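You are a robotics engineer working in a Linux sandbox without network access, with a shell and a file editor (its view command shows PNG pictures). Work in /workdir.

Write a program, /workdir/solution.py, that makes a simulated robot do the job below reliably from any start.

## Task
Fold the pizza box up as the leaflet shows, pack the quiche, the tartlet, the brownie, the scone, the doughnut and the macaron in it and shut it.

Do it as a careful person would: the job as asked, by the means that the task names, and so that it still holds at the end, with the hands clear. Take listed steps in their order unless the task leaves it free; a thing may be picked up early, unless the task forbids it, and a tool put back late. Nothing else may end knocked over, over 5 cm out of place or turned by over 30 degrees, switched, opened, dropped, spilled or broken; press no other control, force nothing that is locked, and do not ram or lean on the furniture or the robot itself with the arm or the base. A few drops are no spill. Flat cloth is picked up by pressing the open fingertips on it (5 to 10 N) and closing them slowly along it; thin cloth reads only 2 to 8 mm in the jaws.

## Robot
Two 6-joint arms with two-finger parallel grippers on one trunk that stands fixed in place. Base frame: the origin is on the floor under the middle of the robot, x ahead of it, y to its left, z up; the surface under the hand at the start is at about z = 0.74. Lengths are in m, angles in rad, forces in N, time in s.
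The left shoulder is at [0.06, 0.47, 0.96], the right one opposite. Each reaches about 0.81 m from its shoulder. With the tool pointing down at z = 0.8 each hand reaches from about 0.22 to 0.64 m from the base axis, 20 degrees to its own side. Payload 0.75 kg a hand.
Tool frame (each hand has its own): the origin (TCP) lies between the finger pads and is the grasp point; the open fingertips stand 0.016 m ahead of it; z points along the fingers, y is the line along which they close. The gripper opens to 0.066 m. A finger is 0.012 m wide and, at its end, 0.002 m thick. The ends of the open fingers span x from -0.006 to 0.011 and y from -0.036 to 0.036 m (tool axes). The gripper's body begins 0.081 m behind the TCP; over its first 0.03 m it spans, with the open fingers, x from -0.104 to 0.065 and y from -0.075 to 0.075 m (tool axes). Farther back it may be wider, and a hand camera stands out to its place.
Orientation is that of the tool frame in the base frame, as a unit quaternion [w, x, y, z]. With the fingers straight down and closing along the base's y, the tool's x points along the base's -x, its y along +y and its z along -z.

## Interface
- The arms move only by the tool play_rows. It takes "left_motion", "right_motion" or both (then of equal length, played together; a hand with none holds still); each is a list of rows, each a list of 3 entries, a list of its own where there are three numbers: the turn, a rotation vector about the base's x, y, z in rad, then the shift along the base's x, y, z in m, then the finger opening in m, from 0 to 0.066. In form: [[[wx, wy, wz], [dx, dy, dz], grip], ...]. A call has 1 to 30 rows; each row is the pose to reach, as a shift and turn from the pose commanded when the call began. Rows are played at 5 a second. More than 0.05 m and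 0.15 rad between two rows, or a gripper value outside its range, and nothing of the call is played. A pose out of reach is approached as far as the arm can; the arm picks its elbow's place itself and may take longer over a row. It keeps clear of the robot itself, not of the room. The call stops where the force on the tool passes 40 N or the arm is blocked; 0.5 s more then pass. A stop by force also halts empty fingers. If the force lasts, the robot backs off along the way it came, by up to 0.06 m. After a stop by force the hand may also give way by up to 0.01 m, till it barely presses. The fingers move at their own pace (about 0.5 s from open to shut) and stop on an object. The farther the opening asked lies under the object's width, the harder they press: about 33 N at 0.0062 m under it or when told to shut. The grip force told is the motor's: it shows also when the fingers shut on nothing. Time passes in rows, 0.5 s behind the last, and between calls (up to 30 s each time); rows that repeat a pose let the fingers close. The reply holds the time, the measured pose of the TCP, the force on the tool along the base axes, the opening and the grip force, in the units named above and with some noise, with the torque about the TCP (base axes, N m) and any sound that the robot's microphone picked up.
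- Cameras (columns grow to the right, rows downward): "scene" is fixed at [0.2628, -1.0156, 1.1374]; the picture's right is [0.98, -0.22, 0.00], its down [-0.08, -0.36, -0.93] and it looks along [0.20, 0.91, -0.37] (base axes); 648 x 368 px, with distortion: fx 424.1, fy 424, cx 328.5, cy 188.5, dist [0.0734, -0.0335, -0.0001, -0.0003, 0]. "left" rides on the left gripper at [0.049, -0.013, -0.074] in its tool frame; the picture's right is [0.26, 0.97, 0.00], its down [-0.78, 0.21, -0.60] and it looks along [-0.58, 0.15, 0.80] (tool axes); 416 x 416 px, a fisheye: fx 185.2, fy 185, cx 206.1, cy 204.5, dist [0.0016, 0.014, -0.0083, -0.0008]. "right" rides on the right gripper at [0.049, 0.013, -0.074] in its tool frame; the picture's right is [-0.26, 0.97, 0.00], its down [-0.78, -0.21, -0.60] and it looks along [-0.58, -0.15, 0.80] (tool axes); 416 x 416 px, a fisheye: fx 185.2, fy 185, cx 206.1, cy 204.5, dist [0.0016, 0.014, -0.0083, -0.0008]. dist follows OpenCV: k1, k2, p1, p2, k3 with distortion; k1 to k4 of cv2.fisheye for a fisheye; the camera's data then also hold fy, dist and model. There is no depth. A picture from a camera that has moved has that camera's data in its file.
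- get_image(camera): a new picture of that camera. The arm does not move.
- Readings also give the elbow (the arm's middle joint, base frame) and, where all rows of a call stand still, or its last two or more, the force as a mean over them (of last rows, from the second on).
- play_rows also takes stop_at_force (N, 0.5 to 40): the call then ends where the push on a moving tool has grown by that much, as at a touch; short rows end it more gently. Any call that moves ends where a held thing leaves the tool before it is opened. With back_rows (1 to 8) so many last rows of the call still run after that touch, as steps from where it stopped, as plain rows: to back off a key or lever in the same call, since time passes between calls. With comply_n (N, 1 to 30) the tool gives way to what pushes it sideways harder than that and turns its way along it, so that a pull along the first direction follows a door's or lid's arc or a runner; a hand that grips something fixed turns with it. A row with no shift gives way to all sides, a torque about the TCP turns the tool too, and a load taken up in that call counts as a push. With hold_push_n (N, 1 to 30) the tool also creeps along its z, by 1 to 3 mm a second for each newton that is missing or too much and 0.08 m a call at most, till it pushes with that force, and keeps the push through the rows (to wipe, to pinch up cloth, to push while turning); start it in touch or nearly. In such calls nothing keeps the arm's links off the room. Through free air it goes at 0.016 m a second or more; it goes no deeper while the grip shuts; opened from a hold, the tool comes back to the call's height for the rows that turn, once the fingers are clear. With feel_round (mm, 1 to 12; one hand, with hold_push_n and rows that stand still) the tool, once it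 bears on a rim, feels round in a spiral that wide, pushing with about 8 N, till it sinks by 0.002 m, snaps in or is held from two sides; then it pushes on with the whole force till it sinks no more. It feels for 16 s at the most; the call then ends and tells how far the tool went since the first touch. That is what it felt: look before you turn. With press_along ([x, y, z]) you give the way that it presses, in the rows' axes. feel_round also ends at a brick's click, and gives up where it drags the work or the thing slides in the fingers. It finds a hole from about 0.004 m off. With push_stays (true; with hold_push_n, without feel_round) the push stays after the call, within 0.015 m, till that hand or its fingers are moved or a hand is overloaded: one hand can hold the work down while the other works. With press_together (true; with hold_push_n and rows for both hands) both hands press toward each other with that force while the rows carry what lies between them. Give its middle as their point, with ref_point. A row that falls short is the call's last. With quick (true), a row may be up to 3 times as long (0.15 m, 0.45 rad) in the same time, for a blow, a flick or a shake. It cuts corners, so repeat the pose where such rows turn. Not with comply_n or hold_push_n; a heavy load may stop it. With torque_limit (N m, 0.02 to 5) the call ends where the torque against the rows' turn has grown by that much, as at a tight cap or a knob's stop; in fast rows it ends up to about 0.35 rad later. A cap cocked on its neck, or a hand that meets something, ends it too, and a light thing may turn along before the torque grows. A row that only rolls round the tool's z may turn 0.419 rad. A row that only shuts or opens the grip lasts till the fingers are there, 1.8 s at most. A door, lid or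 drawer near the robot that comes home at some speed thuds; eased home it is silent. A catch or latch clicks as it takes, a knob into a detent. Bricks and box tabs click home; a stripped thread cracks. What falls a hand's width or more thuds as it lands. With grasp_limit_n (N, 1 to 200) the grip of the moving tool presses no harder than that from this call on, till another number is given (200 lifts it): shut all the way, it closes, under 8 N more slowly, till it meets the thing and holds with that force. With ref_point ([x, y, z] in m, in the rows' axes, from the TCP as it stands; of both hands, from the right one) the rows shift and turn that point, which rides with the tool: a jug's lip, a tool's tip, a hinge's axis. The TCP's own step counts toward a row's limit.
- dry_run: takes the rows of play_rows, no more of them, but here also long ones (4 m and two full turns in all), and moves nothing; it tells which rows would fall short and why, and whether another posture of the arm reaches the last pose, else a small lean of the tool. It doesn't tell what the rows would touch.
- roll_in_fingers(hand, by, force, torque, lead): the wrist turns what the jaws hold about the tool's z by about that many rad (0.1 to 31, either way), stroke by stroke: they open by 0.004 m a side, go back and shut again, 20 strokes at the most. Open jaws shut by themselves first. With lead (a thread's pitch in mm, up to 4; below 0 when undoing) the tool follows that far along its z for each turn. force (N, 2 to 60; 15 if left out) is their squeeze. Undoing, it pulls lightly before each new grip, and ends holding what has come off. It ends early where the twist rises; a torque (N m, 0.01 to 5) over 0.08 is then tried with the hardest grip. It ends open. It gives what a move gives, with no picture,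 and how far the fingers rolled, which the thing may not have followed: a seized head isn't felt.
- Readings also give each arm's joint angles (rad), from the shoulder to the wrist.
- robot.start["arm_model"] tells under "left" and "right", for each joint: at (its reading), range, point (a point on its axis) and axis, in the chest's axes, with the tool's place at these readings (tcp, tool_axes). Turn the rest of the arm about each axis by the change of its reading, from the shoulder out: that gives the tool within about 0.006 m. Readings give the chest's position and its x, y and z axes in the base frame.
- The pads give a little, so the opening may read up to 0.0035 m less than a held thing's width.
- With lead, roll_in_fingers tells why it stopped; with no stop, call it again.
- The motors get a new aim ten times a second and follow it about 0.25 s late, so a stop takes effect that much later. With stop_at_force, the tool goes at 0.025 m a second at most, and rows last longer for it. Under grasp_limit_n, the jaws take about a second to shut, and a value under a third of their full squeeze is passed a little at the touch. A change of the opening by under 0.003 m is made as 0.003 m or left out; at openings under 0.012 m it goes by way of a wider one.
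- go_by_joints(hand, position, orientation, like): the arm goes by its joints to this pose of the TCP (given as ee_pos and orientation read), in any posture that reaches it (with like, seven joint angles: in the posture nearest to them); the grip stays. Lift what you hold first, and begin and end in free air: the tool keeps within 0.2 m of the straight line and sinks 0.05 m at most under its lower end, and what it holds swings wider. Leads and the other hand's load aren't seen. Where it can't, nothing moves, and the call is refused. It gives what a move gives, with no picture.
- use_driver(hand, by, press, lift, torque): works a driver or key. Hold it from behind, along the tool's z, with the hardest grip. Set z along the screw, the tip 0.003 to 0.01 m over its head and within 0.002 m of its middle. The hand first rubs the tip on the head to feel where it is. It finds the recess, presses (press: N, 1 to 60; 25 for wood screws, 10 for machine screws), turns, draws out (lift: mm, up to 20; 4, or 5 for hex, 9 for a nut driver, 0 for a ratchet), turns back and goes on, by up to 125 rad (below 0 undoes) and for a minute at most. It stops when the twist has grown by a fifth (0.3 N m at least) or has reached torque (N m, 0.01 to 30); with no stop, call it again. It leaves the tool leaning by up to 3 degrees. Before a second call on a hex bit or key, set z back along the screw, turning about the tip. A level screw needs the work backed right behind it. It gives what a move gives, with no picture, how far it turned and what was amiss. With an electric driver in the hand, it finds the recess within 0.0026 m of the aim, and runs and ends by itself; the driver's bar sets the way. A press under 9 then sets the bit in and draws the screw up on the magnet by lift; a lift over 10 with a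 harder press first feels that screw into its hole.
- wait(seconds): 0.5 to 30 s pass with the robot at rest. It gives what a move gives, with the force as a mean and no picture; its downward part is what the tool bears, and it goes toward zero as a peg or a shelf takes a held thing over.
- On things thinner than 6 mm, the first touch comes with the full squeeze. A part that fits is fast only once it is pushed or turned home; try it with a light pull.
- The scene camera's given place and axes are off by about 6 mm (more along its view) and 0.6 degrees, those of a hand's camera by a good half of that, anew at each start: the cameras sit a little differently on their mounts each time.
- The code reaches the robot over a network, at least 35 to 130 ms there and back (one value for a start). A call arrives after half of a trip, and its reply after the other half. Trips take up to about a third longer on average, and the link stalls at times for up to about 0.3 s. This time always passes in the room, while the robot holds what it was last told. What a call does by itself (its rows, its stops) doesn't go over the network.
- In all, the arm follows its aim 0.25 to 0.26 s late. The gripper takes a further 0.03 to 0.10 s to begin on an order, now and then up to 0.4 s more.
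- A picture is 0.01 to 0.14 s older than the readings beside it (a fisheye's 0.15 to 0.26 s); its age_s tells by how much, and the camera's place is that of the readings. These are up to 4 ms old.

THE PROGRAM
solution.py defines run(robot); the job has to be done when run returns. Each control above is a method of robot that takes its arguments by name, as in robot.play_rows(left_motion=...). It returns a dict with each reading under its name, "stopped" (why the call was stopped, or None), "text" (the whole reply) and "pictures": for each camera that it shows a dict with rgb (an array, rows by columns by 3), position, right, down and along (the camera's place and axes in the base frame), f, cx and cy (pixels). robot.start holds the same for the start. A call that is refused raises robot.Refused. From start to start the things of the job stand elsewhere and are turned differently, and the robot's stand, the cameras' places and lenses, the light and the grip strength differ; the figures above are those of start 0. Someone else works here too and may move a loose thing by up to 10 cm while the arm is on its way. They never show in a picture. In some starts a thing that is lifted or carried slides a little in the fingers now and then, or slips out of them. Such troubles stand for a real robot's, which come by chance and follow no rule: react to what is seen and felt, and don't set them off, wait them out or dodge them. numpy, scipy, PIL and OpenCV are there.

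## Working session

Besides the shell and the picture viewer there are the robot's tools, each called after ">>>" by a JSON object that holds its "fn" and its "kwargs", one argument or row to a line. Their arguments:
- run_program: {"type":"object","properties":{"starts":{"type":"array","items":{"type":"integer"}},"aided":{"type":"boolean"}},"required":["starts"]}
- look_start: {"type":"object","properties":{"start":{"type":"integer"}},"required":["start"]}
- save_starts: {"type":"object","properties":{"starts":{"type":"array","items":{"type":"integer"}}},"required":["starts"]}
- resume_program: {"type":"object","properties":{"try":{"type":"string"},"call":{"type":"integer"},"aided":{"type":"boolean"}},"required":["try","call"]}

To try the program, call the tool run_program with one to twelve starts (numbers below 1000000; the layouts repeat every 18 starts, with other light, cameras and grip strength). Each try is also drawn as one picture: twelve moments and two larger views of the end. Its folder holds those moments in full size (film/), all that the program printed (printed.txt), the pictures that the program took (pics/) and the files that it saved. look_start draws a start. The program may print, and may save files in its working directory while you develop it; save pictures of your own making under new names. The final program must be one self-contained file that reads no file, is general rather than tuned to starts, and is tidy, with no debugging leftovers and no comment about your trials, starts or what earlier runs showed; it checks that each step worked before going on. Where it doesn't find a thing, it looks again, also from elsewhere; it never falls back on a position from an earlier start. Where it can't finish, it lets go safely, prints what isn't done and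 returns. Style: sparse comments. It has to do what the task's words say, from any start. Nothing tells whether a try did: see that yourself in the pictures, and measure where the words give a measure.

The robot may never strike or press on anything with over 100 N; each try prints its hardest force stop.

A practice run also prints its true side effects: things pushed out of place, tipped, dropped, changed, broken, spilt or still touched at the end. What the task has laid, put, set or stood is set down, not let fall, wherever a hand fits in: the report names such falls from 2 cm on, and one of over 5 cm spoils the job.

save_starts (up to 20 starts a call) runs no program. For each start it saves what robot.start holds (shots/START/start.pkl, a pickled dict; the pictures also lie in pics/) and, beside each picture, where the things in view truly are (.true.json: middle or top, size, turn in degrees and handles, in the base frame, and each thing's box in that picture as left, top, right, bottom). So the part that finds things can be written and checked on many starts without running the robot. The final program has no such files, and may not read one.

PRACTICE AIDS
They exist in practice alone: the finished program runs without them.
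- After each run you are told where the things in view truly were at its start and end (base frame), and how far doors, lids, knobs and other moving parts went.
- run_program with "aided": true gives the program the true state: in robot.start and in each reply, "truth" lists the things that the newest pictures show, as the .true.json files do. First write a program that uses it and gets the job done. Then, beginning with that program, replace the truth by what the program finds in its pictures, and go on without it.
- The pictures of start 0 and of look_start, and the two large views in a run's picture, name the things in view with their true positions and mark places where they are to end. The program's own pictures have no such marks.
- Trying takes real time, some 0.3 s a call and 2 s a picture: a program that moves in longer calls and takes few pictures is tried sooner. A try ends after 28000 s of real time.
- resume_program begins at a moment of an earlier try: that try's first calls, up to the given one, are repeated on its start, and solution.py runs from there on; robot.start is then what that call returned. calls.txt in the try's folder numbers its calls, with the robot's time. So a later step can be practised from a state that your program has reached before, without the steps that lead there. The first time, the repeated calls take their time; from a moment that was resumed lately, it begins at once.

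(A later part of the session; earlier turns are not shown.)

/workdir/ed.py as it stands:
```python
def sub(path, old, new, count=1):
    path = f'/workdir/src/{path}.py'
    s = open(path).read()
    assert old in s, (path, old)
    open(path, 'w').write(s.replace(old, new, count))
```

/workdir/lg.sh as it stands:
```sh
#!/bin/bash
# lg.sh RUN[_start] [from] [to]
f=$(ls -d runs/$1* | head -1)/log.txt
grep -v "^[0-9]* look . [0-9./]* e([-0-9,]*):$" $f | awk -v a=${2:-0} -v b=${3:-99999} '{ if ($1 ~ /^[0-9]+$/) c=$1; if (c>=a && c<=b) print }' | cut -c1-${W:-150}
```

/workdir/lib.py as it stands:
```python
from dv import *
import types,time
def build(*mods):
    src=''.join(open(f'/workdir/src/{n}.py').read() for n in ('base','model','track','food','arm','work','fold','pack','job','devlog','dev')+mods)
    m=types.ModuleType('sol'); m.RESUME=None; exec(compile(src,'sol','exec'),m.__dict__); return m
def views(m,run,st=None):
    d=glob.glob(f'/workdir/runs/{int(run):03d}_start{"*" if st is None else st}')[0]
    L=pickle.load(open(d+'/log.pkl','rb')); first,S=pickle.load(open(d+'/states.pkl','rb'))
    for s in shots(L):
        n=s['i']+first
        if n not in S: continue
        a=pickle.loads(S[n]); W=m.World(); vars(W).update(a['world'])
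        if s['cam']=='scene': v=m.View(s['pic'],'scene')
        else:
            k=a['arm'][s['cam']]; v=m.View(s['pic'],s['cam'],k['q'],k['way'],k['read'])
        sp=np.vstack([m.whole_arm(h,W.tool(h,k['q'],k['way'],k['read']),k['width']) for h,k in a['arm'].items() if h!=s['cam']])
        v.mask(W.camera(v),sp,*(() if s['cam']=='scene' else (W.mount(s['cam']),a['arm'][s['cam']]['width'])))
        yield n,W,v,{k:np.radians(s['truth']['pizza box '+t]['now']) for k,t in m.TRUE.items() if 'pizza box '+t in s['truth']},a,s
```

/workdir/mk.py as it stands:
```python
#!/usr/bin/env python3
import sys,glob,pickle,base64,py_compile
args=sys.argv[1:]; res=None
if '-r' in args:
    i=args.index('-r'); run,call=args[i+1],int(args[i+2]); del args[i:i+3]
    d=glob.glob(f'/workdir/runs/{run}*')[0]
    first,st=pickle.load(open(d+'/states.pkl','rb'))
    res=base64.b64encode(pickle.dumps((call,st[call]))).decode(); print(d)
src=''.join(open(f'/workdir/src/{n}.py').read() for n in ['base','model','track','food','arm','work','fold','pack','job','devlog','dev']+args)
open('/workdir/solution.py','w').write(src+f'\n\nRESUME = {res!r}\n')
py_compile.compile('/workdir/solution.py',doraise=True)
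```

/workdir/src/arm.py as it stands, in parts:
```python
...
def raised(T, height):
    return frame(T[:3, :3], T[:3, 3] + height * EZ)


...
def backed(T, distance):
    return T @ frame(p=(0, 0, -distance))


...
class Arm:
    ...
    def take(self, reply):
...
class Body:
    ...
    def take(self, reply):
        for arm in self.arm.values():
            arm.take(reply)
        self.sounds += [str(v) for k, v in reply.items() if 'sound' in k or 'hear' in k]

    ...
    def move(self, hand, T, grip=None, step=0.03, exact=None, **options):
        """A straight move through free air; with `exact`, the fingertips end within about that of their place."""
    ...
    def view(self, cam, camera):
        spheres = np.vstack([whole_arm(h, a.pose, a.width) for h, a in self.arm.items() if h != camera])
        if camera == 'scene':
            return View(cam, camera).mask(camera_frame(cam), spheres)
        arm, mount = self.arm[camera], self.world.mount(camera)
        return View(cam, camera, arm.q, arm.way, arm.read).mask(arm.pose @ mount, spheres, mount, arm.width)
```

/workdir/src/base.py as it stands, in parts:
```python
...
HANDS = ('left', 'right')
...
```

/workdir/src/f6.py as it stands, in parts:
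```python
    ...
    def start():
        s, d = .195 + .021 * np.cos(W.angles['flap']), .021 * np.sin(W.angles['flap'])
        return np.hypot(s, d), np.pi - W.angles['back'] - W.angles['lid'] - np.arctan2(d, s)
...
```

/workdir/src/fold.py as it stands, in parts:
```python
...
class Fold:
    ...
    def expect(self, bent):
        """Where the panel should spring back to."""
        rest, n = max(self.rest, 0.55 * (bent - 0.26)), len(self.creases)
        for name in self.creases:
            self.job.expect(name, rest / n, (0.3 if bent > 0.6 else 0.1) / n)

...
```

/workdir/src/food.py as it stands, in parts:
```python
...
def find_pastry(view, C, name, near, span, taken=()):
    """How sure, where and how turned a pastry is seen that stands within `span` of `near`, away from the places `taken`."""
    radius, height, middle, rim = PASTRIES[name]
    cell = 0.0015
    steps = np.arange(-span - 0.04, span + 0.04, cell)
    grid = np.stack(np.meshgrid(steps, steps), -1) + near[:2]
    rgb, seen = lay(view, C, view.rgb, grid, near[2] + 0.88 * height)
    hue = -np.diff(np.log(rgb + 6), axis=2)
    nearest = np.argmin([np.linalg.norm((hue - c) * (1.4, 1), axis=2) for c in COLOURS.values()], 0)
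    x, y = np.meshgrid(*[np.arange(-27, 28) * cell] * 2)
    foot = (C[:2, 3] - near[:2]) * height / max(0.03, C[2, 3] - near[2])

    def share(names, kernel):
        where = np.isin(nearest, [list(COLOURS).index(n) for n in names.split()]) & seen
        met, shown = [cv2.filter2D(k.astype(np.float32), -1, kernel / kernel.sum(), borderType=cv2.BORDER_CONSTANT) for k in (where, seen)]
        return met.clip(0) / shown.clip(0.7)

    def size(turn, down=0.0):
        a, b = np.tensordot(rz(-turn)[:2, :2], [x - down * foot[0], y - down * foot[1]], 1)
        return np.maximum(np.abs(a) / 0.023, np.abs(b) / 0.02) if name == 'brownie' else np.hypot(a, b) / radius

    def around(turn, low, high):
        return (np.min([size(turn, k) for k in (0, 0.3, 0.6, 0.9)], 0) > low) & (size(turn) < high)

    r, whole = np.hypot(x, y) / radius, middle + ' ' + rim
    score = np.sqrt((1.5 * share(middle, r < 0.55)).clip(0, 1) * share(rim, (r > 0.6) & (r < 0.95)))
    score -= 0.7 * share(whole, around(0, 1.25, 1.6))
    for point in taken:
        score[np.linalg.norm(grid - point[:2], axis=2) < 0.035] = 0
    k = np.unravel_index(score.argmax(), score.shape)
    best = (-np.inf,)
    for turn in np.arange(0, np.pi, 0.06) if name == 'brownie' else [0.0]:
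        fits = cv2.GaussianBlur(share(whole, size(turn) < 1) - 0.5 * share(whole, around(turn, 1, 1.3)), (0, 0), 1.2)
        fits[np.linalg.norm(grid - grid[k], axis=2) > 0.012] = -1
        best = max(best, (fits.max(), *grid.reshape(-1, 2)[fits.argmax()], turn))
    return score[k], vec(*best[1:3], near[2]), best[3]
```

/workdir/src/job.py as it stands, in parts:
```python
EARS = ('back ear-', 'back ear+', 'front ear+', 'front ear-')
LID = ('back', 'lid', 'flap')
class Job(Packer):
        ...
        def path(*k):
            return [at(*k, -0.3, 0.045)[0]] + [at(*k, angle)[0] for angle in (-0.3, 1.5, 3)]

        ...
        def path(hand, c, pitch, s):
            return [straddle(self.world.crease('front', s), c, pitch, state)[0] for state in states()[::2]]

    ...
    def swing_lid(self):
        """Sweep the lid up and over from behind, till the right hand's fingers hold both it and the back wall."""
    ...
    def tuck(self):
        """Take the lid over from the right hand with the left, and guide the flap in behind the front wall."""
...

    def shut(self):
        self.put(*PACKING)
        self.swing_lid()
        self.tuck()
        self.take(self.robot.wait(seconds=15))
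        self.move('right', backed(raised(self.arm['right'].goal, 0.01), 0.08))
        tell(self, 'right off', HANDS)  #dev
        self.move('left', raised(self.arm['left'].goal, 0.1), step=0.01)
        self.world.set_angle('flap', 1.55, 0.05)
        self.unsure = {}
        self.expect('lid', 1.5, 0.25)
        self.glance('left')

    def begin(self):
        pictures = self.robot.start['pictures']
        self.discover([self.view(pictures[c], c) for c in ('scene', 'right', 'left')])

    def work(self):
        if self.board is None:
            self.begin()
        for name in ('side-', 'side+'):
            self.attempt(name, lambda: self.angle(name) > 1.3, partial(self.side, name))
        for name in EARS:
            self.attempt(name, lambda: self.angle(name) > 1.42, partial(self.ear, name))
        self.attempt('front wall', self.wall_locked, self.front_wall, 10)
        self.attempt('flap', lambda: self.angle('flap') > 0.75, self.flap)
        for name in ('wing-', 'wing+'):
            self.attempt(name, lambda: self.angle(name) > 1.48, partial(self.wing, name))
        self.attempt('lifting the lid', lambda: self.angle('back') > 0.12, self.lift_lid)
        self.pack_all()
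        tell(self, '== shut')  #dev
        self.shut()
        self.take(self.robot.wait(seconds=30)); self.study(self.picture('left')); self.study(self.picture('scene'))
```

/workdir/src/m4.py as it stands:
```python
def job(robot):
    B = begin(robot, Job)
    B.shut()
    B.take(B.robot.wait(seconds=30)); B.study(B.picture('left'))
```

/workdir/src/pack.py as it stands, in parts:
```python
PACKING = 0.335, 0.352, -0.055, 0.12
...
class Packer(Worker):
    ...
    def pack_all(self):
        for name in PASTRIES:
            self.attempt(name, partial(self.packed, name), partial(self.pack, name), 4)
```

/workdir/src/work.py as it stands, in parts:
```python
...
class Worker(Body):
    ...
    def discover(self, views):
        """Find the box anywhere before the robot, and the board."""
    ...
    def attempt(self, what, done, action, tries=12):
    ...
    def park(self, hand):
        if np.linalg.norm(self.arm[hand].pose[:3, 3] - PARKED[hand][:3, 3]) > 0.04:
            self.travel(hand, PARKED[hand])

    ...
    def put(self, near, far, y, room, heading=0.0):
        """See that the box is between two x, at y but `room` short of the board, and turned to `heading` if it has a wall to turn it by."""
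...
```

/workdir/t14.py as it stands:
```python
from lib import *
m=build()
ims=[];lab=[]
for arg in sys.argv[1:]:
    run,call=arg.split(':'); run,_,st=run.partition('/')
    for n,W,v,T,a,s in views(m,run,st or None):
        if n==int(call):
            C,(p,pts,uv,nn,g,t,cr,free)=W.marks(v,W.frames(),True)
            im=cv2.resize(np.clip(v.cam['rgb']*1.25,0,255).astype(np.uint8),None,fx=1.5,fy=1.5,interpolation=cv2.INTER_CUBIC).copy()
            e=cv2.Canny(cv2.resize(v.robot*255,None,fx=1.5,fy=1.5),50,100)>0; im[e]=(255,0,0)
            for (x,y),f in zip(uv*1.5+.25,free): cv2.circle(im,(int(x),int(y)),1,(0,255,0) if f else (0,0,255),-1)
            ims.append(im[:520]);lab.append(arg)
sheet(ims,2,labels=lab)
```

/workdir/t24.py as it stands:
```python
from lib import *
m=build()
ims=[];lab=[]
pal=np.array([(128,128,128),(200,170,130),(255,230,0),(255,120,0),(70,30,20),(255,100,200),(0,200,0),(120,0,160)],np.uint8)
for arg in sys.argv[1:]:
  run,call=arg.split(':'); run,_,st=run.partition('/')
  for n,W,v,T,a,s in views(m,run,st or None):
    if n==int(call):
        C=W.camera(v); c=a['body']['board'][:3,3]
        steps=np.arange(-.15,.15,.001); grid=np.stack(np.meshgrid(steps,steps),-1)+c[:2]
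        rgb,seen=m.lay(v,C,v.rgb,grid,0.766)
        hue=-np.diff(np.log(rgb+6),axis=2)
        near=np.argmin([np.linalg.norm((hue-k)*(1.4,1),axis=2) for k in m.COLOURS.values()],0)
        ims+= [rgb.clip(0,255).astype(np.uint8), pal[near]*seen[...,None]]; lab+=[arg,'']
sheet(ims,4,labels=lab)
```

View /workdir/v/a.png

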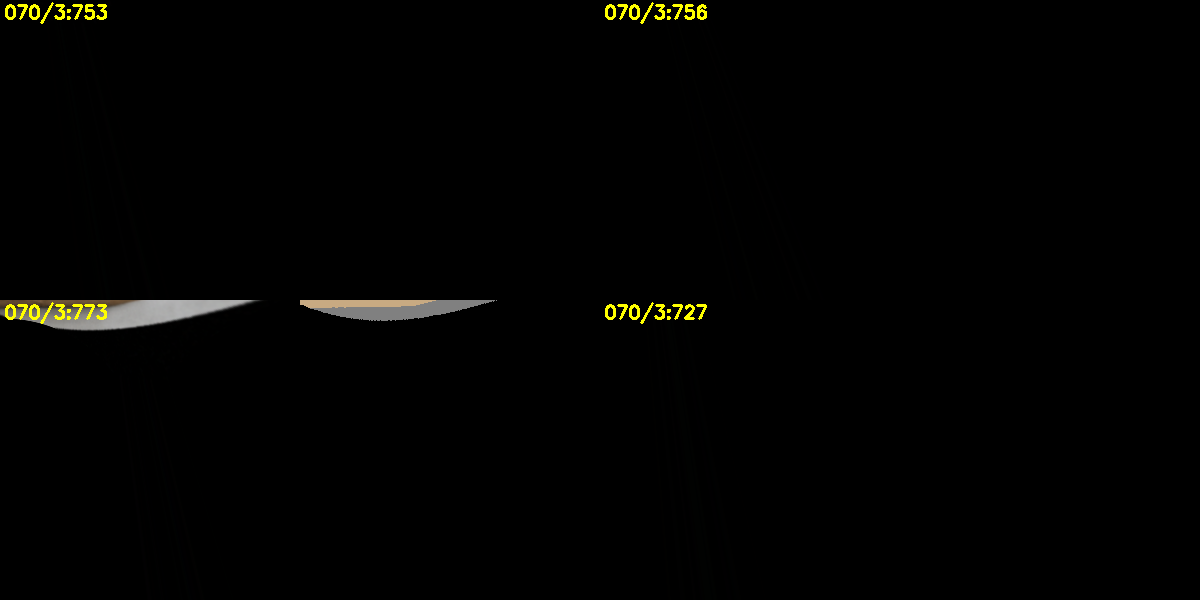

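```bash
cd /workdir; sed -i "s/c=a\['body'\]\['board'\]\[:3,3\]/c=W.box[:3,3] if os.environ.get('BOX') else a['body']['board'][:3,3]/; 1a import os" t24.py; BOX=1 python3 t24.py 070/3:753 070/3:756 070/3:773 070/3:786
```

```text
(no output)
```

View /workdir/v/a.png

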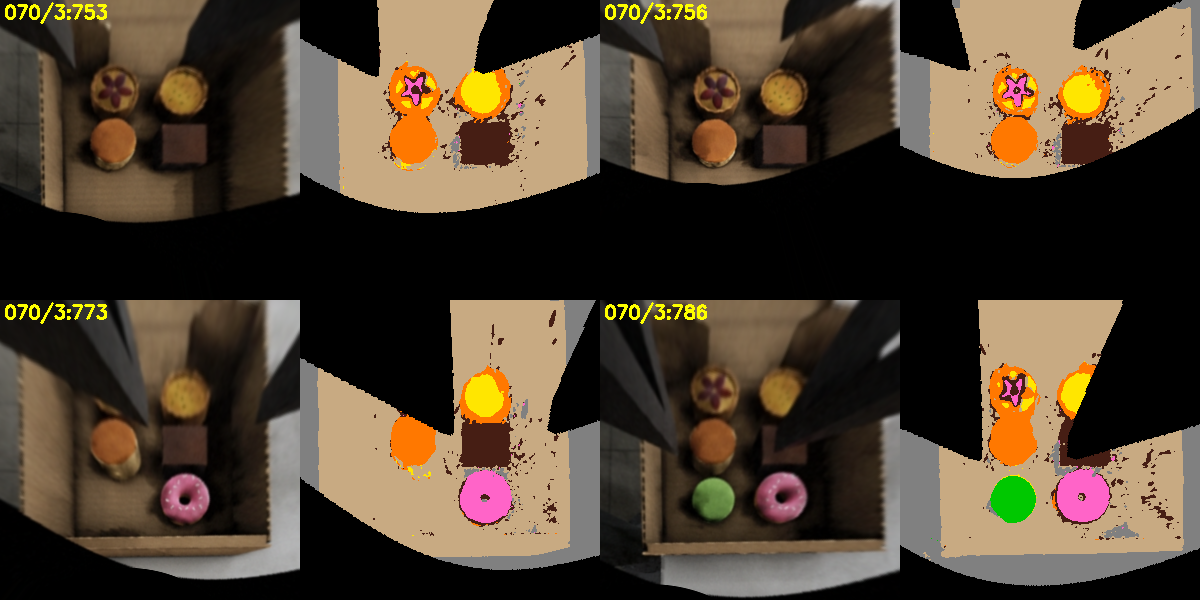

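```bash
cd /workdir; python3 - <<'E'
import sys,re
sys.path.insert(0,'/workdir')
from ed import sub
sub('food','''    x, y = np.meshgrid(*[np.arange(-27, 28) * cell] * 2)
''','''    for point in taken:
        nearest[np.linalg.norm(grid - point[:2], axis=2) < 0.027] = 0
    x, y = np.meshgrid(*[np.arange(-27, 28) * cell] * 2)
''')
sub('food','''    for point in taken:
        score[np.linalg.norm(grid - point[:2], axis=2) < 0.035] = 0
''','')
s=open('src/job.py').read()
a=s.index('    def shut(self):')
new='''    def shut(self):
        try:
            if self.angle('back', 'lid') < 2.75:
                self.put(*PACKING)
                self.swing_lid()
            self.tuck()
            self.take(self.robot.wait(seconds=15))
        except Trouble:
            for name, angle in zip(LID, (0.9, 0.8, 1.0)):
                self.expect(name, angle, 0.35)
            raise
        self.move('right', backed(raised(self.arm['right'].goal, 0.01), 0.08))
        self.move('left', raised(self.arm['left'].goal, 0.1), step=0.01)
        self.unsure = {}
        for hand in HANDS:
            self.park(hand)
        self.take(self.robot.wait(seconds=10))
        for name in LID:
            self.expect(name, 1.5, 0.1 if name == 'flap' else 0.3)

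    def begin(self):
        pictures = self.robot.start['pictures']
        self.discover([self.view(pictures[c], c) for c in ('scene', 'right', 'left')])

    def work(self):
        self.attempt('finding the box', lambda: self.board is not None, self.begin, 3)
        for name in ('side-', 'side+'):
            self.attempt(name, lambda: self.angle(name) > 1.3, partial(self.side, name))
        for name in EARS:
            self.attempt(name, lambda: self.angle(name) > 1.42, partial(self.ear, name))
        self.attempt('front wall', self.wall_locked, self.front_wall, 10)
        self.attempt('flap', lambda: self.angle('flap') > 0.75, self.flap)
        for name in ('wing-', 'wing+'):
            self.attempt(name, lambda: self.angle(name) > 1.48, partial(self.wing, name))
        self.attempt('lifting the lid', lambda: self.angle('back') > 0.12, self.lift_lid)
        self.pack_all()
        self.attempt('shutting the lid', lambda: self.angle('back', 'lid') > 3.0, self.shut, 4)
        for hand in HANDS:
            self.park(hand)
'''
s=s[:a]+new
open('src/job.py','w').write(s)
E
cat t25.py; python3 t25.py 070/3 | tail -20; ./mk.py main
```

```text
from lib import *
m=build()
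for arg in sys.argv[1:]:
  run,_,st=arg.partition('/')
  for n,W,v,T,a,s in views(m,run,st or None):
    if v.hand!='left': continue
    C=W.camera(v); out=[]
    for name in m.PASTRIES:
        t=s['truth'].get(name)
        if not t: continue
        p=np.array(t['centre']); p[2]-=m.PASTRIES[name][1]/2
        if p[2]>0.76 or np.linalg.norm(p[:2]-C[:2,3])>0.22 or not v.clear(v.project(C,p[None]+[0,0,.02]))[0]: continue
        taken=[np.array(s['truth'][k]['centre']) for k in list(m.PASTRIES)[:list(m.PASTRIES).index(name)] if k in s['truth']]
        near=p
        for span in (0.06,0): sc,near,turn=m.find_pastry(v,C,name,near,span,taken)
        fp=m.find_pastry(v,C,name,p,0.15,taken+[near,near+[.012,0,0],near-[.012,0,0]])[0]
        out.append(f"{name[0]}{sc:.2f}/{fp:.1f}({(near-p)[0]*1e3:.0f},{(near-p)[1]*1e3:.0f})"+(f"t{np.degrees(m.wrap(4*(turn-np.radians(t['yaw']))))/4:.0f}" if name=='brownie' else ''))
    if out: print(arg,n,' '.join(out).replace('0.','.'))
070/3 723 q1.00/.4(9,-2)
070/3 727 q1.00/.4(12,1) t.91/.2(6,-0)
070/3 730 b.97/.1(1,7)t-0 s.98/.0(-5,4)
070/3 735 q.37/.0(-72,-2) t.96/.2(-0,-3)
070/3 739 q1.00/.4(7,-0) t.92/.3(1,-3) b.90/.1(4,-0)t1
070/3 742 s1.00/.6(-3,7) d.99/.0(-0,9) m.85/.0(1,3)
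070/3 749 t.25/.2(-5,-33) b.94/.4(13,-0)t5
070/3 753 q1.00/.4(12,-0) t.93/.3(4,1) b.90/.2(12,-3)t-10 s.88/.3(6,3)
070/3 756 q1.00/.4(10,4) t.90/.3(6,3) b.87/.1(13,-0)t16 s.88/.2(6,4)
070/3 759 t.95/.3(6,-2) b.93/.2(15,-0)t5 s.91/.2(6,-5)
070/3 762 d.98/.0(-2,9) m.74/.0(-3,-2)
070/3 769 q.10/.0(-74,60) b.13/.1(-0,27)t-10 s.98/.4(4,6)
070/3 773 q1.00/.0(7,-0) b.91/.1(6,-2)t1 s1.00/.3(4,-0) d.94/.0(3,4)
070/3 776 m1.00/.0(-5,4)
070/3 782 t.71/.0(-0,-8) s.16/.0(63,-36) d.96/.0(3,1)
070/3 786 q.87/.3(3,-3) t.93/.2(3,-2) s.89/.2(4,1) d.93/.1(4,4) m1.00/.0(3,3)
070/3 789 b.95/.2(9,-8)t-3 s.89/.2(6,-8) d.91/.0(6,-0) m1.00/.0(3,-2)
070/3 809 s.04/.0(70,82) m.84/.0(6,9)
070/3 824 b.55/.4(-38,-41)t-38 s.10/.0(46,-17) d.00/.0(1,-131) m.01/.0(-68,75)
070/3 830 q.00/.0(-140,-140) t.00/.0(-126,-130) b.34/.2(-41,-84)t-44 s.00/.0(-140,-140) m.00/.0(-140,-140)
```

>>> {"fn": "run_program", "kwargs": {
  "starts": [0,2,7],
  "aided": true
}}

```text
start 0: the program ran to its end; ended at 590 s after 355 calls; force stops 0; side effects: none; picture: runs/072_start0/film.png
truly, at the start (base frame, m): pizza box middle [0.435, -0.171, 0.741], turned 179.0 degrees; quiche middle [0.557, 0.168, 0.759], turned -24.0 degrees; pizza box inside top [0.435, -0.173, 0.743], turned 179.0 degrees; tartlet middle [0.632, 0.135, 0.759], turned -24.0 degrees; brownie middle [0.59, 0.243, 0.76], turned -24.0 degrees; scone middle [0.665, 0.21, 0.763], turned -24.0 degrees; doughnut middle [0.622, 0.318, 0.761], turned -24.0 degrees; macaron middle [0.697, 0.286, 0.761], turned -24.0 degrees; pizza box right front ear middle [0.316, -0.042, 0.741], turned to -0.0 degrees (shut 90.0, open 0.0); pizza box right side middle [0.313, -0.169, 0.741], turned to 0.0 degrees (shut 90.0, open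 0.0); pizza box front wall middle [0.437, -0.045, 0.741], turned to -0.0 degrees (shut 90.0, open 0.0); pizza box wall top middle [0.438, -0.016, 0.741], turned to -0.0 degrees (shut 90.0, open 0.0); pizza box inner wall middle [0.438, 0.012, 0.741], turned to 0.0 degrees (shut 90.0, open 0.0); pastry board middle [0.627, 0.227, 0.745], turned -24.0 degrees; pizza box right back ear middle [0.311, -0.295, 0.741], turned to 0.0 degrees (shut 90.0, open 0.0); pizza box left front ear middle [0.559, -0.046, 0.741], turned to -0.0 degrees (shut 90.0, open 0.0)
truly, at the end (base frame, m): pizza box middle [0.393, -0.205, 0.742], turned 180.0 degrees; quiche middle [0.557, 0.168, 0.759], turned -24.0 degrees; pizza box inside top [0.393, -0.206, 0.743], turned 180.0 degrees; tartlet middle [0.632, 0.135, 0.759], turned -24.0 degrees; brownie middle [0.59, 0.243, 0.76], turned -24.0 degrees; scone middle [0.665, 0.21, 0.763], turned -24.0 degrees; doughnut middle [0.622, 0.318, 0.761], turned -24.0 degrees; macaron middle [0.697, 0.286, 0.761], turned -24.0 degrees; pizza box back wall middle [0.392, -0.332, 0.742], turned to -1.0 degrees (shut 90.0, open 0.0); pizza box right back ear middle [0.293, -0.33, 0.767], turned to -1.0 degrees (shut 90.0, open 0.0); pizza box left back ear middle [0.494, -0.332, 0.767], turned to -3.9 degrees (shut 90.0, open 0.0); pizza box right side middle [0.294, -0.204, 0.767], turned to 83.8 degrees (shut 90.0, open 0.0); pizza box left side middle [0.493, -0.205, 0.767], turned to 82.8 degrees (shut 90.0, open 0.0); pizza box lid middle [0.392, -0.451, 0.762], turned to 13.3 degrees (shut 90.0, open 0.0); pizza box right lid wing middle [0.28, -0.453, 0.764], turned to 1.3 degrees (shut 90.0, open 0.0); pizza box left lid wing middle [0.503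, -0.455, 0.763], turned to 0.1 degrees (shut 90.0, open 0.0)
truly, parts that move: pizza box right front ear turns from 90 (shut) to 0 (open) degrees: -0 at the start, -10 to -0 on the way, -0.8 at the end; pizza box right side turns from 90 (shut) to 0 (open) degrees: 0 at the start, 0 to 140.7 on the way, 83.8 at the end; pizza box front wall turns from 90 (shut) to 0 (open) degrees: -0 at the start, -0 to 2 on the way, 0.2 at the end; pizza box wall top turns from 90 (shut) to 0 (open) degrees: -0 at the start, -0 to 0.8 on the way, 0.5 at the end; pizza box inner wall turns from 90 (shut) to 0 (open) degrees: 0 at the start, 0 to 0.7 on the way, 0.5 at the end; pizza box right back ear turns from 90 (shut) to 0 (open) degrees: 0 at the start, -10.2 to 0.1 on the way, -1 at the end; pizza box left front ear turns from 90 (shut) to 0 (open) degrees: -0 at the start, -13.2 to 2.2 on the way, -4 at the end; pizza box back wall turns from 90 (shut) to 0 (open) degrees: -0 at the start, -2.7 to 2.9 on the way, -1 at the end
355 calls, cpu 97
back ear-: the box is not seen
back ear-: the box is not seen
back ear-: the box is not seen
Traceback (most recent call last):
  File "solution.py", line 2171, in run
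    job(robot)
    ~~~^^^^^^^
  File "solution.py", line 2192, in job
    B.work()
    ~~~~~~^^
  File "solution.py", line 2038, in work
    self.attempt(name, lambda: self.angle(name) > 1.42, partial(self.ear, name))
    ~~~~~~~~~~~~^^^^^^^^^^^^^^^^^^^^^^^^^^^^^^^^^^^^^^^^^^^^^^^^^^^^^^^^^^^^^^^^
  File "solution.py", line 1222, in attempt
    raise Failed(what)
<run_path>.Failed: back ear-

start 2: the program ran to its end; ended at 726 s after 414 calls; force stops 0; side effects: none; picture: runs/072_start2/film.png
truly, at the start (base frame, m): pizza box middle [0.435, -0.269, 0.741], turned 176.0 degrees; quiche middle [0.49, 0.216, 0.759], turned -126.0 degrees; pizza box inside top [0.434, -0.27, 0.743], turned 176.0 degrees; tartlet middle [0.442, 0.15, 0.759], turned -126.0 degrees; brownie middle [0.557, 0.168, 0.76], turned -126.0 degrees; scone middle [0.509, 0.101, 0.763], turned -126.0 degrees; doughnut middle [0.623, 0.119, 0.761], turned -126.0 degrees; macaron middle [0.575, 0.053, 0.761], turned -126.0 degrees; pizza box right front ear middle [0.322, -0.133, 0.741], turned to -0.0 degrees (shut 90.0, open 0.0); pizza box front wall middle [0.443, -0.142, 0.741], turned to -0.0 degrees (shut 90.0, open 0.0); pizza box wall top middle [0.445, -0.114, 0.741], turned to -0.0 degrees (shut 90.0, open 0.0); pastry board middle [0.533, 0.134, 0.745], turned -126.0 degrees; pizza box inner wall middle [0.447, -0.086, 0.741], turned to 0.0 degrees (shut 90.0, open 0.0); pizza box right side middle [0.313, -0.26, 0.741], turned to 0.0 degrees (shut 90.0, open 0.0); pizza box left front ear middle [0.564, -0.15, 0.741], turned to -0.0 degrees (shut 90.0, open 0.0); pizza box right back ear middle [0.305, -0.386, 0.741], turned to 0.0 degrees (shut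 90.0, open 0.0)
truly, at the end (base frame, m): pizza box middle [0.39, -0.218, 0.741], turned 180.0 degrees; quiche middle [0.49, 0.216, 0.759], turned -126.0 degrees; pizza box inside top [0.39, -0.22, 0.743], turned 180.0 degrees; tartlet middle [0.442, 0.15, 0.759], turned -126.0 degrees; brownie middle [0.557, 0.168, 0.76], turned -126.0 degrees; scone middle [0.509, 0.101, 0.763], turned -126.0 degrees; doughnut middle [0.623, 0.119, 0.761], turned -126.0 degrees; macaron middle [0.575, 0.053, 0.761], turned -126.0 degrees; pizza box right side middle [0.29, -0.218, 0.766], turned to 81.5 degrees (shut 90.0, open 0.0); pizza box inner wall middle [0.391, -0.036, 0.75], turned to 20.8 degrees (shut 90.0, open 0.0); pizza box right back ear middle [0.317, -0.316, 0.77], turned to 89.9 degrees (shut 90.0, open 0.0); pizza box wall top middle [0.391, -0.063, 0.742], turned to -1.0 degrees (shut 90.0, open 0.0); pizza box right front ear middle [0.319, -0.12, 0.771], turned to 90.0 degrees (shut 90.0, open 0.0); pizza box front wall middle [0.391, -0.091, 0.742], turned to 0.4 degrees (shut 90.0, open 0.0); pizza box left front ear middle [0.462, -0.12, 0.771], turned to 89.0 degrees (shut 90.0, open 0.0); pizza box back wall middle [0.39, -0.345, 0.742], turned to 0.1 degrees (shut 90.0, open 0.0)
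truly, parts that move: pizza box right front ear turns from 90 (shut) to 0 (open) degrees: -0 at the start, -17.1 to 172 on the way, 90 at the end; pizza box front wall turns from 90 (shut) to 0 (open) degrees: -0 at the start, -0.3 to 0.7 on the way, 0.4 at the end; pizza box wall top turns from 90 (shut) to 0 (open) degrees: -0 at the start, -1 to 10.9 on the way, -1 at the end; pizza box inner wall turns from 90 (shut) to 0 (open) degrees: 0 at the start, 0 to 47.8 on the way, 20.8 at the end; pizza box right side turns from 90 (shut) to 0 (open) degrees: 0 at the start, 0 to 142.2 on the way, 81.5 at the end; pizza box left front ear turns from 90 (shut) to 0 (open) degrees: -0 at the start, -3 to 172 on the way, 89 at the end; pizza box right back ear turns from 90 (shut) to 0 (open) degrees: 0 at the start, -17.1 to 172 on the way, 89.9 at the end; pizza box back wall turns from 90 (shut) to 0 (open) degrees: -0 at the start, -0.4 to 0.2 on the way, 0.1 at the end
414 calls, cpu 122
  wall (230, 3.0, 6.0, 8.0) (227, -7.0, 23.0, 6.0)
front wall: out of reach
  wall (232, 2.0, 6.0, 8.0) (173, 8.0, 41.0, 38.0)
Traceback (most recent call last):
  File "solution.py", line 2171, in run
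    job(robot)
    ~~~^^^^^^^
  File "solution.py", line 2192, in job
    B.work()
    ~~~~~~^^
  File "solution.py", line 2039, in work
    self.attempt('front wall', self.wall_locked, self.front_wall, 10)
    ~~~~~~~~~~~~^^^^^^^^^^^^^^^^^^^^^^^^^^^^^^^^^^^^^^^^^^^^^^^^^^^^^
  File "solution.py", line 1222, in attempt
    raise Failed(what)
<run_path>.Failed: front wall

start 7: the program ran to its end; ended at 1395 s after 789 calls; force stops 1, the hardest at 40 N; side effects: none; picture: runs/072_start7/film.png
truly, at the start (base frame, m): pizza box middle [0.384, -0.092, 0.741], turned -148.0 degrees; quiche middle [0.606, 0.345, 0.759], turned 154.0 degrees; pizza box inside top [0.385, -0.094, 0.743], turned -148.0 degrees; tartlet middle [0.532, 0.381, 0.759], turned 154.0 degrees; brownie middle [0.569, 0.272, 0.76], turned 154.0 degrees; scone middle [0.496, 0.308, 0.763], turned 154.0 degrees; doughnut middle [0.533, 0.198, 0.761], turned 154.0 degrees; macaron middle [0.459, 0.234, 0.761], turned 154.0 degrees; pastry board middle [0.533, 0.29, 0.745], turned 154.0 degrees; pizza box front wall middle [0.318, 0.016, 0.741], turned to -0.0 degrees (shut 90.0, open 0.0); pizza box right front ear middle [0.214, -0.047, 0.741], turned to -0.0 degrees (shut 90.0, open 0.0); pizza box wall top middle [0.303, 0.04, 0.741], turned to -0.0 degrees (shut 90.0, open 0.0); pizza box inner wall middle [0.288, 0.064, 0.741], turned to 0.0 degrees (shut 90.0, open 0.0); pizza box right side middle [0.28, -0.156, 0.741], turned to 0.0 degrees (shut 90.0, open 0.0); pizza box left front ear middle [0.421, 0.08, 0.741], turned to -0.0 degrees (shut 90.0, open 0.0); pizza box left side middle [0.488, -0.029, 0.741], turned to 0.0 degrees (shut 90.0, open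 0.0)
truly, at the end (base frame, m): pizza box middle [0.362, -0.05, 0.741], turned 177.0 degrees; pizza box inside top [0.362, -0.052, 0.743], turned 177.0 degrees; pizza box right back ear middle [0.288, -0.145, 0.767], turned to 89.4 degrees (shut 90.0, open 0.0); pizza box back wall middle [0.357, -0.153, 0.767], turned to 87.6 degrees (shut 90.0, open 0.0); pizza box left back ear middle [0.467, -0.179, 0.765], turned to -26.5 degrees (shut 90.0, open 0.0); pizza box lid middle [0.361, -0.057, 0.788], turned to 94.4 degrees (shut 90.0, open 0.0); pastry board middle [0.532, 0.29, 0.745], turned 154.0 degrees; pizza box wall top middle [0.366, 0.048, 0.791], turned to 91.0 degrees (shut 90.0, open 0.0); pizza box right lid wing middle [0.269, -0.05, 0.768], turned to 87.9 degrees (shut 90.0, open 0.0); pizza box right front ear middle [0.299, 0.051, 0.767], turned to 89.6 degrees (shut 90.0, open 0.0); pizza box right side middle [0.265, -0.045, 0.767], turned to 89.6 degrees (shut 90.0, open 0.0); pizza box front wall middle [0.367, 0.052, 0.767], turned to 89.4 degrees (shut 90.0, open 0.0); pizza box inner wall middle [0.366, 0.045, 0.767], turned to 88.5 degrees (shut 90.0, open 0.0); pizza box lid flap middle [0.366, 0.04, 0.764], turned to 84.9 degrees (shut 90.0, open 0.0); pizza box left lid wing middle [0.453, -0.059, 0.768], turned to 91.2 degrees (shut 90.0, open 0.0); pizza box left side middle [0.46, -0.055, 0.767], turned to 84.5 degrees (shut 90.0, open 0.0)
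truly, parts that move: pizza box front wall turns from 90 (shut) to 0 (open) degrees: -0 at the start, -0.6 to 92.1 on the way, 89.4 at the end; pizza box right front ear turns from 90 (shut) to 0 (open) degrees: -0 at the start, -9.3 to 161.1 on the way, 89.6 at the end; pizza box wall top turns from 90 (shut) to 0 (open) degrees: -0 at the start, -0.2 to 94.3 on the way, 91 at the end; pizza box inner wall turns from 90 (shut) to 0 (open) degrees: 0 at the start, 0 to 111.3 on the way, 88.5 at the end; pizza box right side turns from 90 (shut) to 0 (open) degrees: 0 at the start, 0 to 139.1 on the way, 89.6 at the end; pizza box left front ear turns from 90 (shut) to 0 (open) degrees: -0 at the start, -66.6 to 0.3 on the way, -63 at the end; pizza box left side turns from 90 (shut) to 0 (open) degrees: 0 at the start, 0 to 154 on the way, 84.5 at the end; pizza box back wall turns from 90 (shut) to 0 (open) degrees: -0 at the start, -1.2 to 90.5 on the way, 87.6 at the end
789 calls, cpu 131
  doubts {'side-': (88, 88)}
  doubts {'side-': (88, 88)}
  doubts {'wing-': (86, 86)}
  doubts {'side-': (94, 94)}
```

```bash
cd /workdir; cat > sm.sh <<'E'
#!/bin/bash
# summary of steps
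for d in runs/$1*; do echo "## $d"; awk '/ == /{n=$0; sub(/^[0-9]+ == /,"",n); sub(/:.*/,"",n); if(n!=l){if(l!="")printf "%s x%d @%d; ",l,c,f; l=n;c=0;f=$1} c++} END{printf "%s x%d @%d\n",l,c,f}' $d/log.txt; grep -v '^[0-9 ]' $d/log.txt | grep -v '^travel\|^refused' | cut -c1-110 | sort | uniq -c | head -${2:-12}; grep -c '^  stop' $d/log.txt; done
E
chmod +x sm.sh; ./sm.sh 072
```

```text
## runs/072_start0
finding the box x1 @0; side- x4 @0; side+ x6 @74; back ear- x12 @227
      1 
      1 <run_path>.Failed: back ear-
      1 Traceback (most recent call last):
     12 back ear-: the box is not seen
      1 looking again: the box is not found
      1 side+: the box has moved
      1 side+: the box is not found
      1 side+: the box is not seen
0
## runs/072_start2
finding the box x1 @0; side- x5 @0; side+ x6 @72; back ear- x1 @177; back ear+ x1 @204; front ear+ x1 @224; front ear- x1 @252; front wall x10 @276
      1 
      1 <run_path>.Failed: front wall
      1 Traceback (most recent call last):
      9 front wall: out of reach
1
## runs/072_start7
finding the box x1 @0; side- x5 @0; side+ x4 @102; back ear- x1 @172; back ear+ x1 @191; front ear+ x1 @221; front ear- x1 @254; front wall x4 @280; flap x2 @462; wing- x3 @494; wing+ x4 @546; lifting the lid x1 @609; quiche x2 @640; tartlet x1 @668; brownie x1 @681; scone x1 @694; doughnut x1 @708; macaron x1 @722; shutting the lid x1 @735
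      1 back ear+: the ear is in the way
      1 front wall: the edge slips from the finger
      1 side-: stopped in row 2 (right hand): the force on the tool passed its limit at 40 N (the readings are from af
5
```

```bash
cd /workdir; W=170 ./lg.sh 072_start0 0 260 | grep -v "catch\|bend\|touch"
```

```text
0 == finding the box: box(435,-171,741,-1,t0)
0 == side-:
  chose right [-0.02  0.  ] 0.2 cost 0.10 strain 0.00
8 pinned: r(2,-2,2) w0 g26 F(-0,-2,23)
10 put at [ 0.415 -0.21  -0.029]: box(423,-198,741,0,t0) r(0,-2,-2) w0 g26 F(0,-1,-1)
  chose right -1 0.0 -0.06 cost 0.18 strain 0.00
23 look r 0.93/126 e(-2,-3,-1) [s-~4 lead 2]:
28 look l 0.89/265 e(1,-4,-1) [s-~3 lead 9]:
28 == side-:
  chose right -1 0.0 -0.06 cost 0.18 strain 0.00
41 look r 0.93/127 e(-2,-5,-2) [s-~19 lead 2]: s-=24
46 look l 0.85/269 e(-2,-5,-1) [s-~26 lead 27]:
46 == side-:
  chose right -1 0.0 -0.06 cost 0.23 strain 0.05
60 look r 0.93/115 e(-1,-5,-1) [s-~46 lead 9]: s-=45
60 == side-:
  chose right -1 0.0 -0.03 cost 0.12 strain 0.03
71 nipped: s-=140 fe-=-7 be-=-7 box(420,-200,741,-2,t0) r(-6,1,0) w13 g9 F(-5,-1,18)
74 look r 0.94/116 e(-2,-4,-1) [s-~84 lead 38]: s-=84 fe-=-1 be-=-1 box(434,-203,741,-2,t0)
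74 == side+:
  chose right side- -1 0.0 cost 0.00 strain 0.00
77 look r 0.51/118 0.65/160 0.89/173 e(-11,-7,-2) [s-~89 !]:
81 put at [ 0.405 -0.21   0.   ]: box(407,-207,741,2,t0) r(-1,-0,-1) w40 g0 F(0,1,-1)
82 look r 0.88/177 e(-14,-9,-2) [s-~91 !]:
  chose right -1 0.0 0.06 cost 0.71 strain 0.53
86 look r 0.82/75 e(-6,-4,-1) [s-~91 !]:
95 look r 0.07/112 0.06/89 0.46/96 LOST e(4,-9,-3) [s+~6 lead 3] [s-~91 !]: box(397,-202,898,4,t60)
98 look r 0.02/157 0.03/123 0.13/175 LOST e(12,-111,61) [s+~6 lead -20] [s-~91 !]: s+=10 s-=79 fe+=2 back=2 box(389,-100,778,-60,t16)
101 look r 0.01/123 0.03/109 0.11/103 LOST e(12,-111,61) [s+~6 lead 3] [s-~91 !]:
104 look r 0.01/126 0.06/127 0.08/127 LOST e(12,-111,61) [s+~6 lead 3] [s-~91 !]:
107 look r 0.02/131 0.01/123 0.10/154 LOST e(11,-111,61) [s+~6 lead -3] [s-~91 !]:
112 look s 0.20/378 0.19/353 LOST e(22,12,7) [s+~6 lead 15] [lid~-0 !]: lid=21
112 look r 0.25/102 0.33/142 LOST e(22,12,7) [s+~6 lead 1] [lid~-0 !]:
112 look l 0.00/59 0.70/45 e(85,-48,1) [s+~-1 lead 1 !] [lid~-0 !]:
side+: the box is not found
115 look r 0.06/113 0.16/94 0.76/83 e(6,-4,1) [s+~-6 lead 11 !] [s-~91 !]:
115 == side+:
  chose right side- -1 0.15 cost 0.15 strain 0.00
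118 look r 0.03/165 0.15/99 0.29/128 LOST e(10,-62,-14) [s+~-6 !] [s-~91 !]: s-=73 box(386,-42,777,-45,t16)
side+: the box is not seen
121 look r 0.15/209 0.45/178 0.31/182 LOST e(8,-62,-14) [s+~-6 !] [s-~91 !] [lid~-0 !]: w-=2 box(388,-42,781,-45,t19)
124 look r 0.02/181 0.07/191 0.36/188 LOST e(8,-62,-14) [s+~-6 !] [s-~91 !] [lid~-0 !]:
127 look r 0.05/154 0.54/141 0.54/143 LOST e(8,-62,-14) [s+~-6 !] [s-~91 !] [lid~-0 !]:
130 look r 0.10/205 0.48/158 0.48/159 LOST e(8,-62,-14) [s+~-6 !] [s-~91 !] [lid~-0 !]:
135 look s 0.19/372 0.26/366 LOST e(-12,-6,4) [lid~-0 !]:
135 look r 0.47/101 0.46/103 e(-27,-9,6) [lid~-0 !]:
135 look l 0.08/81 0.84/47 LOST e(-27,-9,6) [lid~-0 !]:
looking again: the box is not found
138 look l 0.22/273 0.49/254 0.57/304 LOST e(-28,-7,6) [s-~91 !] [lid~-0 !]: s-=76 lid=19 box(389,-44,778,-45,t17)
141 look l 0.61/281 0.43/280 0.66/310 e(-28,-40,-1) [s-~91 !]: back=-0 box(404,-41,777,-45,t17)
141 == side+:
  chose right side- -1 0.0 cost 0.01 strain 0.01
146 look r 0.74/194 0.74/205 0.56/244 e(-29,-40,-2) [s-~88 !] [lid~-0 !]:
151 put at [ 0.376 -0.21   0.   ]: s-=82 box(380,-166,742,0,t0) r(0,-2,-0) w40 g0 F(-1,-1,-1)
152 look r 0.55/124 0.55/124 0.19/124 LOST e(-4,-44,0) [s+~-33 !] [s-~88 !]:
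155 look r 0.47/245 0.47/246 0.48/244 LOST e(-4,-44,0) [s+~-33 !] [s-~88 !]:
  doubts {'side-': (88, 88)}
158 look r 0.45/142 0.43/172 0.22/168 e(29,-33,-1) [s+~-34 !] [s-~88 !] [lid~-0 !]: lid=12
  chose right -1 0.0 0.03 cost 0.70 strain 0.61
162 look r 0.12/77 0.55/79 0.62/85 e(8,18,-1) [s+~-34 !] [s-~88 !]:
side+: the box has moved
170 look l 0.63/219 0.53/220 0.64/218 e(1,12,-0) [s+~-25 !]:
170 == side+:
  chose right side- -1 0.0 cost 0.00 strain 0.00
  doubts {'side-': (82, 82)}
175 look r 0.44/105 0.50/113 0.24/115 e(-0,-1,0) [s+~-25 !]:
179 put at [ 0.381 -0.21   0.   ]: s-=84 back=-2 box(385,-210,742,0,t0) r(1,-0,-0) w40 g0 F(-0,-0,-1)
  doubts {'side-': (80, 80)}
180 look r 0.75/116 0.76/116 0.75/116 e(-14,-11,-0) [s+~-16 !]:
  chose right -1 0.0 0.06 cost 0.70 strain 0.52
183 look r 0.65/71 e(-8,-8,1) [s+~-12 !]:
191 look r 0.92/102 e(-6,-8,-0) [s+~24 lead 1]: s+=28
194 look r 0.61/165 e(-6,-7,0) [s+~17 lead 33 !]:
194 == side+:
  chose right -1 0.0 0.06 cost 0.66 strain 0.48
197 look r 0.80/79 e(-7,-7,-0) [s+~18 !]:
205 look r 0.88/103 e(-10,-9,-0) [s+~41 lead 5]: s+=44
205 == side+:
  chose right side- -1 0.0 cost 0.00 strain 0.00
212 put at [ 0.375 -0.21   0.   ]: box(379,-204,742,1,t0) r(-1,1,-0) w40 g0 F(-1,-0,-2)
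  doubts {'side-': (85, 85)}
  chose right -1 -0.3 0 cost 0.44 strain 0.23
224 nipped: s+=141 fe+=-13 be+=-13 r(-4,6,-2) w12 g16 F(1,6,19)
227 look r 0.26/96 0.88/96 e(-6,-10,-0) [s+~82 lead 49]: s+=83 fe+=-4 be+=-4 box(362,-211,742,1,t0)
227 == back ear-:
  chose right side- -1 0.0 cost 0.00 strain 0.00
  doubts {'side-': (84, 85)}
234 put at [ 0.39 -0.21  0.  ]: box(393,-205,742,0,t0) r(-1,2,-1) w40 g0 F(1,-0,-0)
  chose right -1 0.0 0 cost 0.00 strain 0.00
  chose left [0.   0.07] 0.8 cost 1.32 strain 0.82
240 look l 0.48/191 0.34/140 0.36/214 LOST e(-2,-9,-1):
back ear-: the box is not seen
245 look r 0.74/140 e(-1,-3,-1) [lid~-0 !]:
245 == back ear-:
  chose right -1 0.0 0 cost 0.00 strain 0.00
  chose left [0.   0.07] 0.8 cost 1.26 strain 0.76
250 look l 0.17/158 0.10/156 0.35/211 LOST e(-1,-3,-1):
back ear-: the box is not seen
255 look r 0.74/142 e(-1,-4,-1) [lid~-0 !]:
255 == back ear-:
  chose right -1 0.0 0 cost 0.00 strain 0.00
  chose left [0.   0.07] 0.8 cost 1.27 strain 0.77
260 look l 0.48/190 0.50/204 0.44/235 LOST e(-1,-4,-1):
back ear-: the box is not seen
```

```bash
cd /workdir; W=170 ./lg.sh 072_start0 82 98; W=170 ./lg.sh 072_start0 10 72 | grep "catch\|bend"; cat t7.py | head -20; python3 t14.py 072/0:86 072/0:95 072/0:240 072/0:77
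```

```text
82 look r 0.88/177 e(-14,-9,-2) [s-~91 !]:
  chose right -1 0.0 0.06 cost 0.71 strain 0.53
86 look r 0.82/75 e(-6,-4,-1) [s-~91 !]:
91 catch -0.045 floor -3.3 (w61) a6: r(5,-5,-0) w62 g4 F(7,3,17)
92 bend 21 r0.27 (w55) a7: s+=23 r(1,-4,1) w60 g10 F(6,2,19)
93 bend 52 r0.77 (w53) a6: s+=6 r(-4,0,-2) w38 g0 F(-2,0,24)
95 look r 0.07/112 0.06/89 0.46/96 LOST e(4,-9,-3) [s+~6 lead 3] [s-~91 !]: box(397,-202,898,4,t60)
98 look r 0.02/157 0.03/123 0.13/175 LOST e(12,-111,61) [s+~6 lead -20] [s-~91 !]: s+=10 s-=79 fe+=2 back=2 box(389,-100,778,-60,t16)
19 catch -0.045 floor -3.0 (w61) a6: r(-5,-5,-2) w61 g6 F(-6,-3,28)
20 bend 21 r0.27 (w55) a5: s-=4 box(419,-198,741,0,t0) r(4,-4,-2) w45 g0 F(2,-2,20)
21 bend 52 r0.78 (w53) a2: box(416,-198,741,0,t0) r(2,-5,-6) w37 g0 F(3,-0,17)
36 catch -0.045 floor -3.6 (w61) a5: r(-5,-1,-2) w58 g7 F(-5,-0,25)
37 bend 21 r0.22 (w54) a6: s-=22 r(-1,-2,0) w57 g10 F(-4,-2,26)
38 bend 52 r0.73 (w52) a-1: s-=50 r(-5,-2,-1) w47 g6 F(-5,-2,25)
39 bend 62 r0.87 (w51) a-2: s-=58 r(-6,-2,-2) w46 g10 F(-5,-3,24)
56 bend 57 r0.41 (w56) a11: s-=56 r(-4,-1,-1) w54 g7 F(-3,-1,23)
57 bend 89 r0.84 (w48) a10: s-=87 r(-5,-0,-1) w45 g8 F(-5,-0,26)
58 bend 92 r0.87 (w47) a5: r(-9,-1,-1) w43 g11 F(-9,-3,24)
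67 bend 77 r0.30 (w50) a25: s-=87 r(2,2,-2) w42 g2 F(1,2,19)
68 bend 109 r0.56 (w34) a24: s-=111 box(417,-201,741,-1,t0) r(-1,2,-1) w31 g0 F(-2,0,22)
69 bend 140 r0.68 (w18) a21: s-=135 r(-4,2,-0) w18 g4 F(-4,-0,23)
70 bend 143 r0.71 (w17) a20: fe-=-4 be-=-4 r(-6,2,0) w16 g2 F(-6,-1,25)
import sys
from dv import *
L=load(sys.argv[1]); first=pickle.load(open(glob.glob(f'runs/{int(sys.argv[1]):03d}*/states.pkl')[0],'rb'))[0]
S=[s for s in shots(L) if len(sys.argv)<3 or str(s['i']+first) in sys.argv[2:]]
print([(s['i']+first,s['cam']) for s in shots(L)])
if len(sys.argv)>2: sheet([s['pic']['rgb'] for s in S],min(3,len(S)),labels=[s['i']+first for s in S])
```

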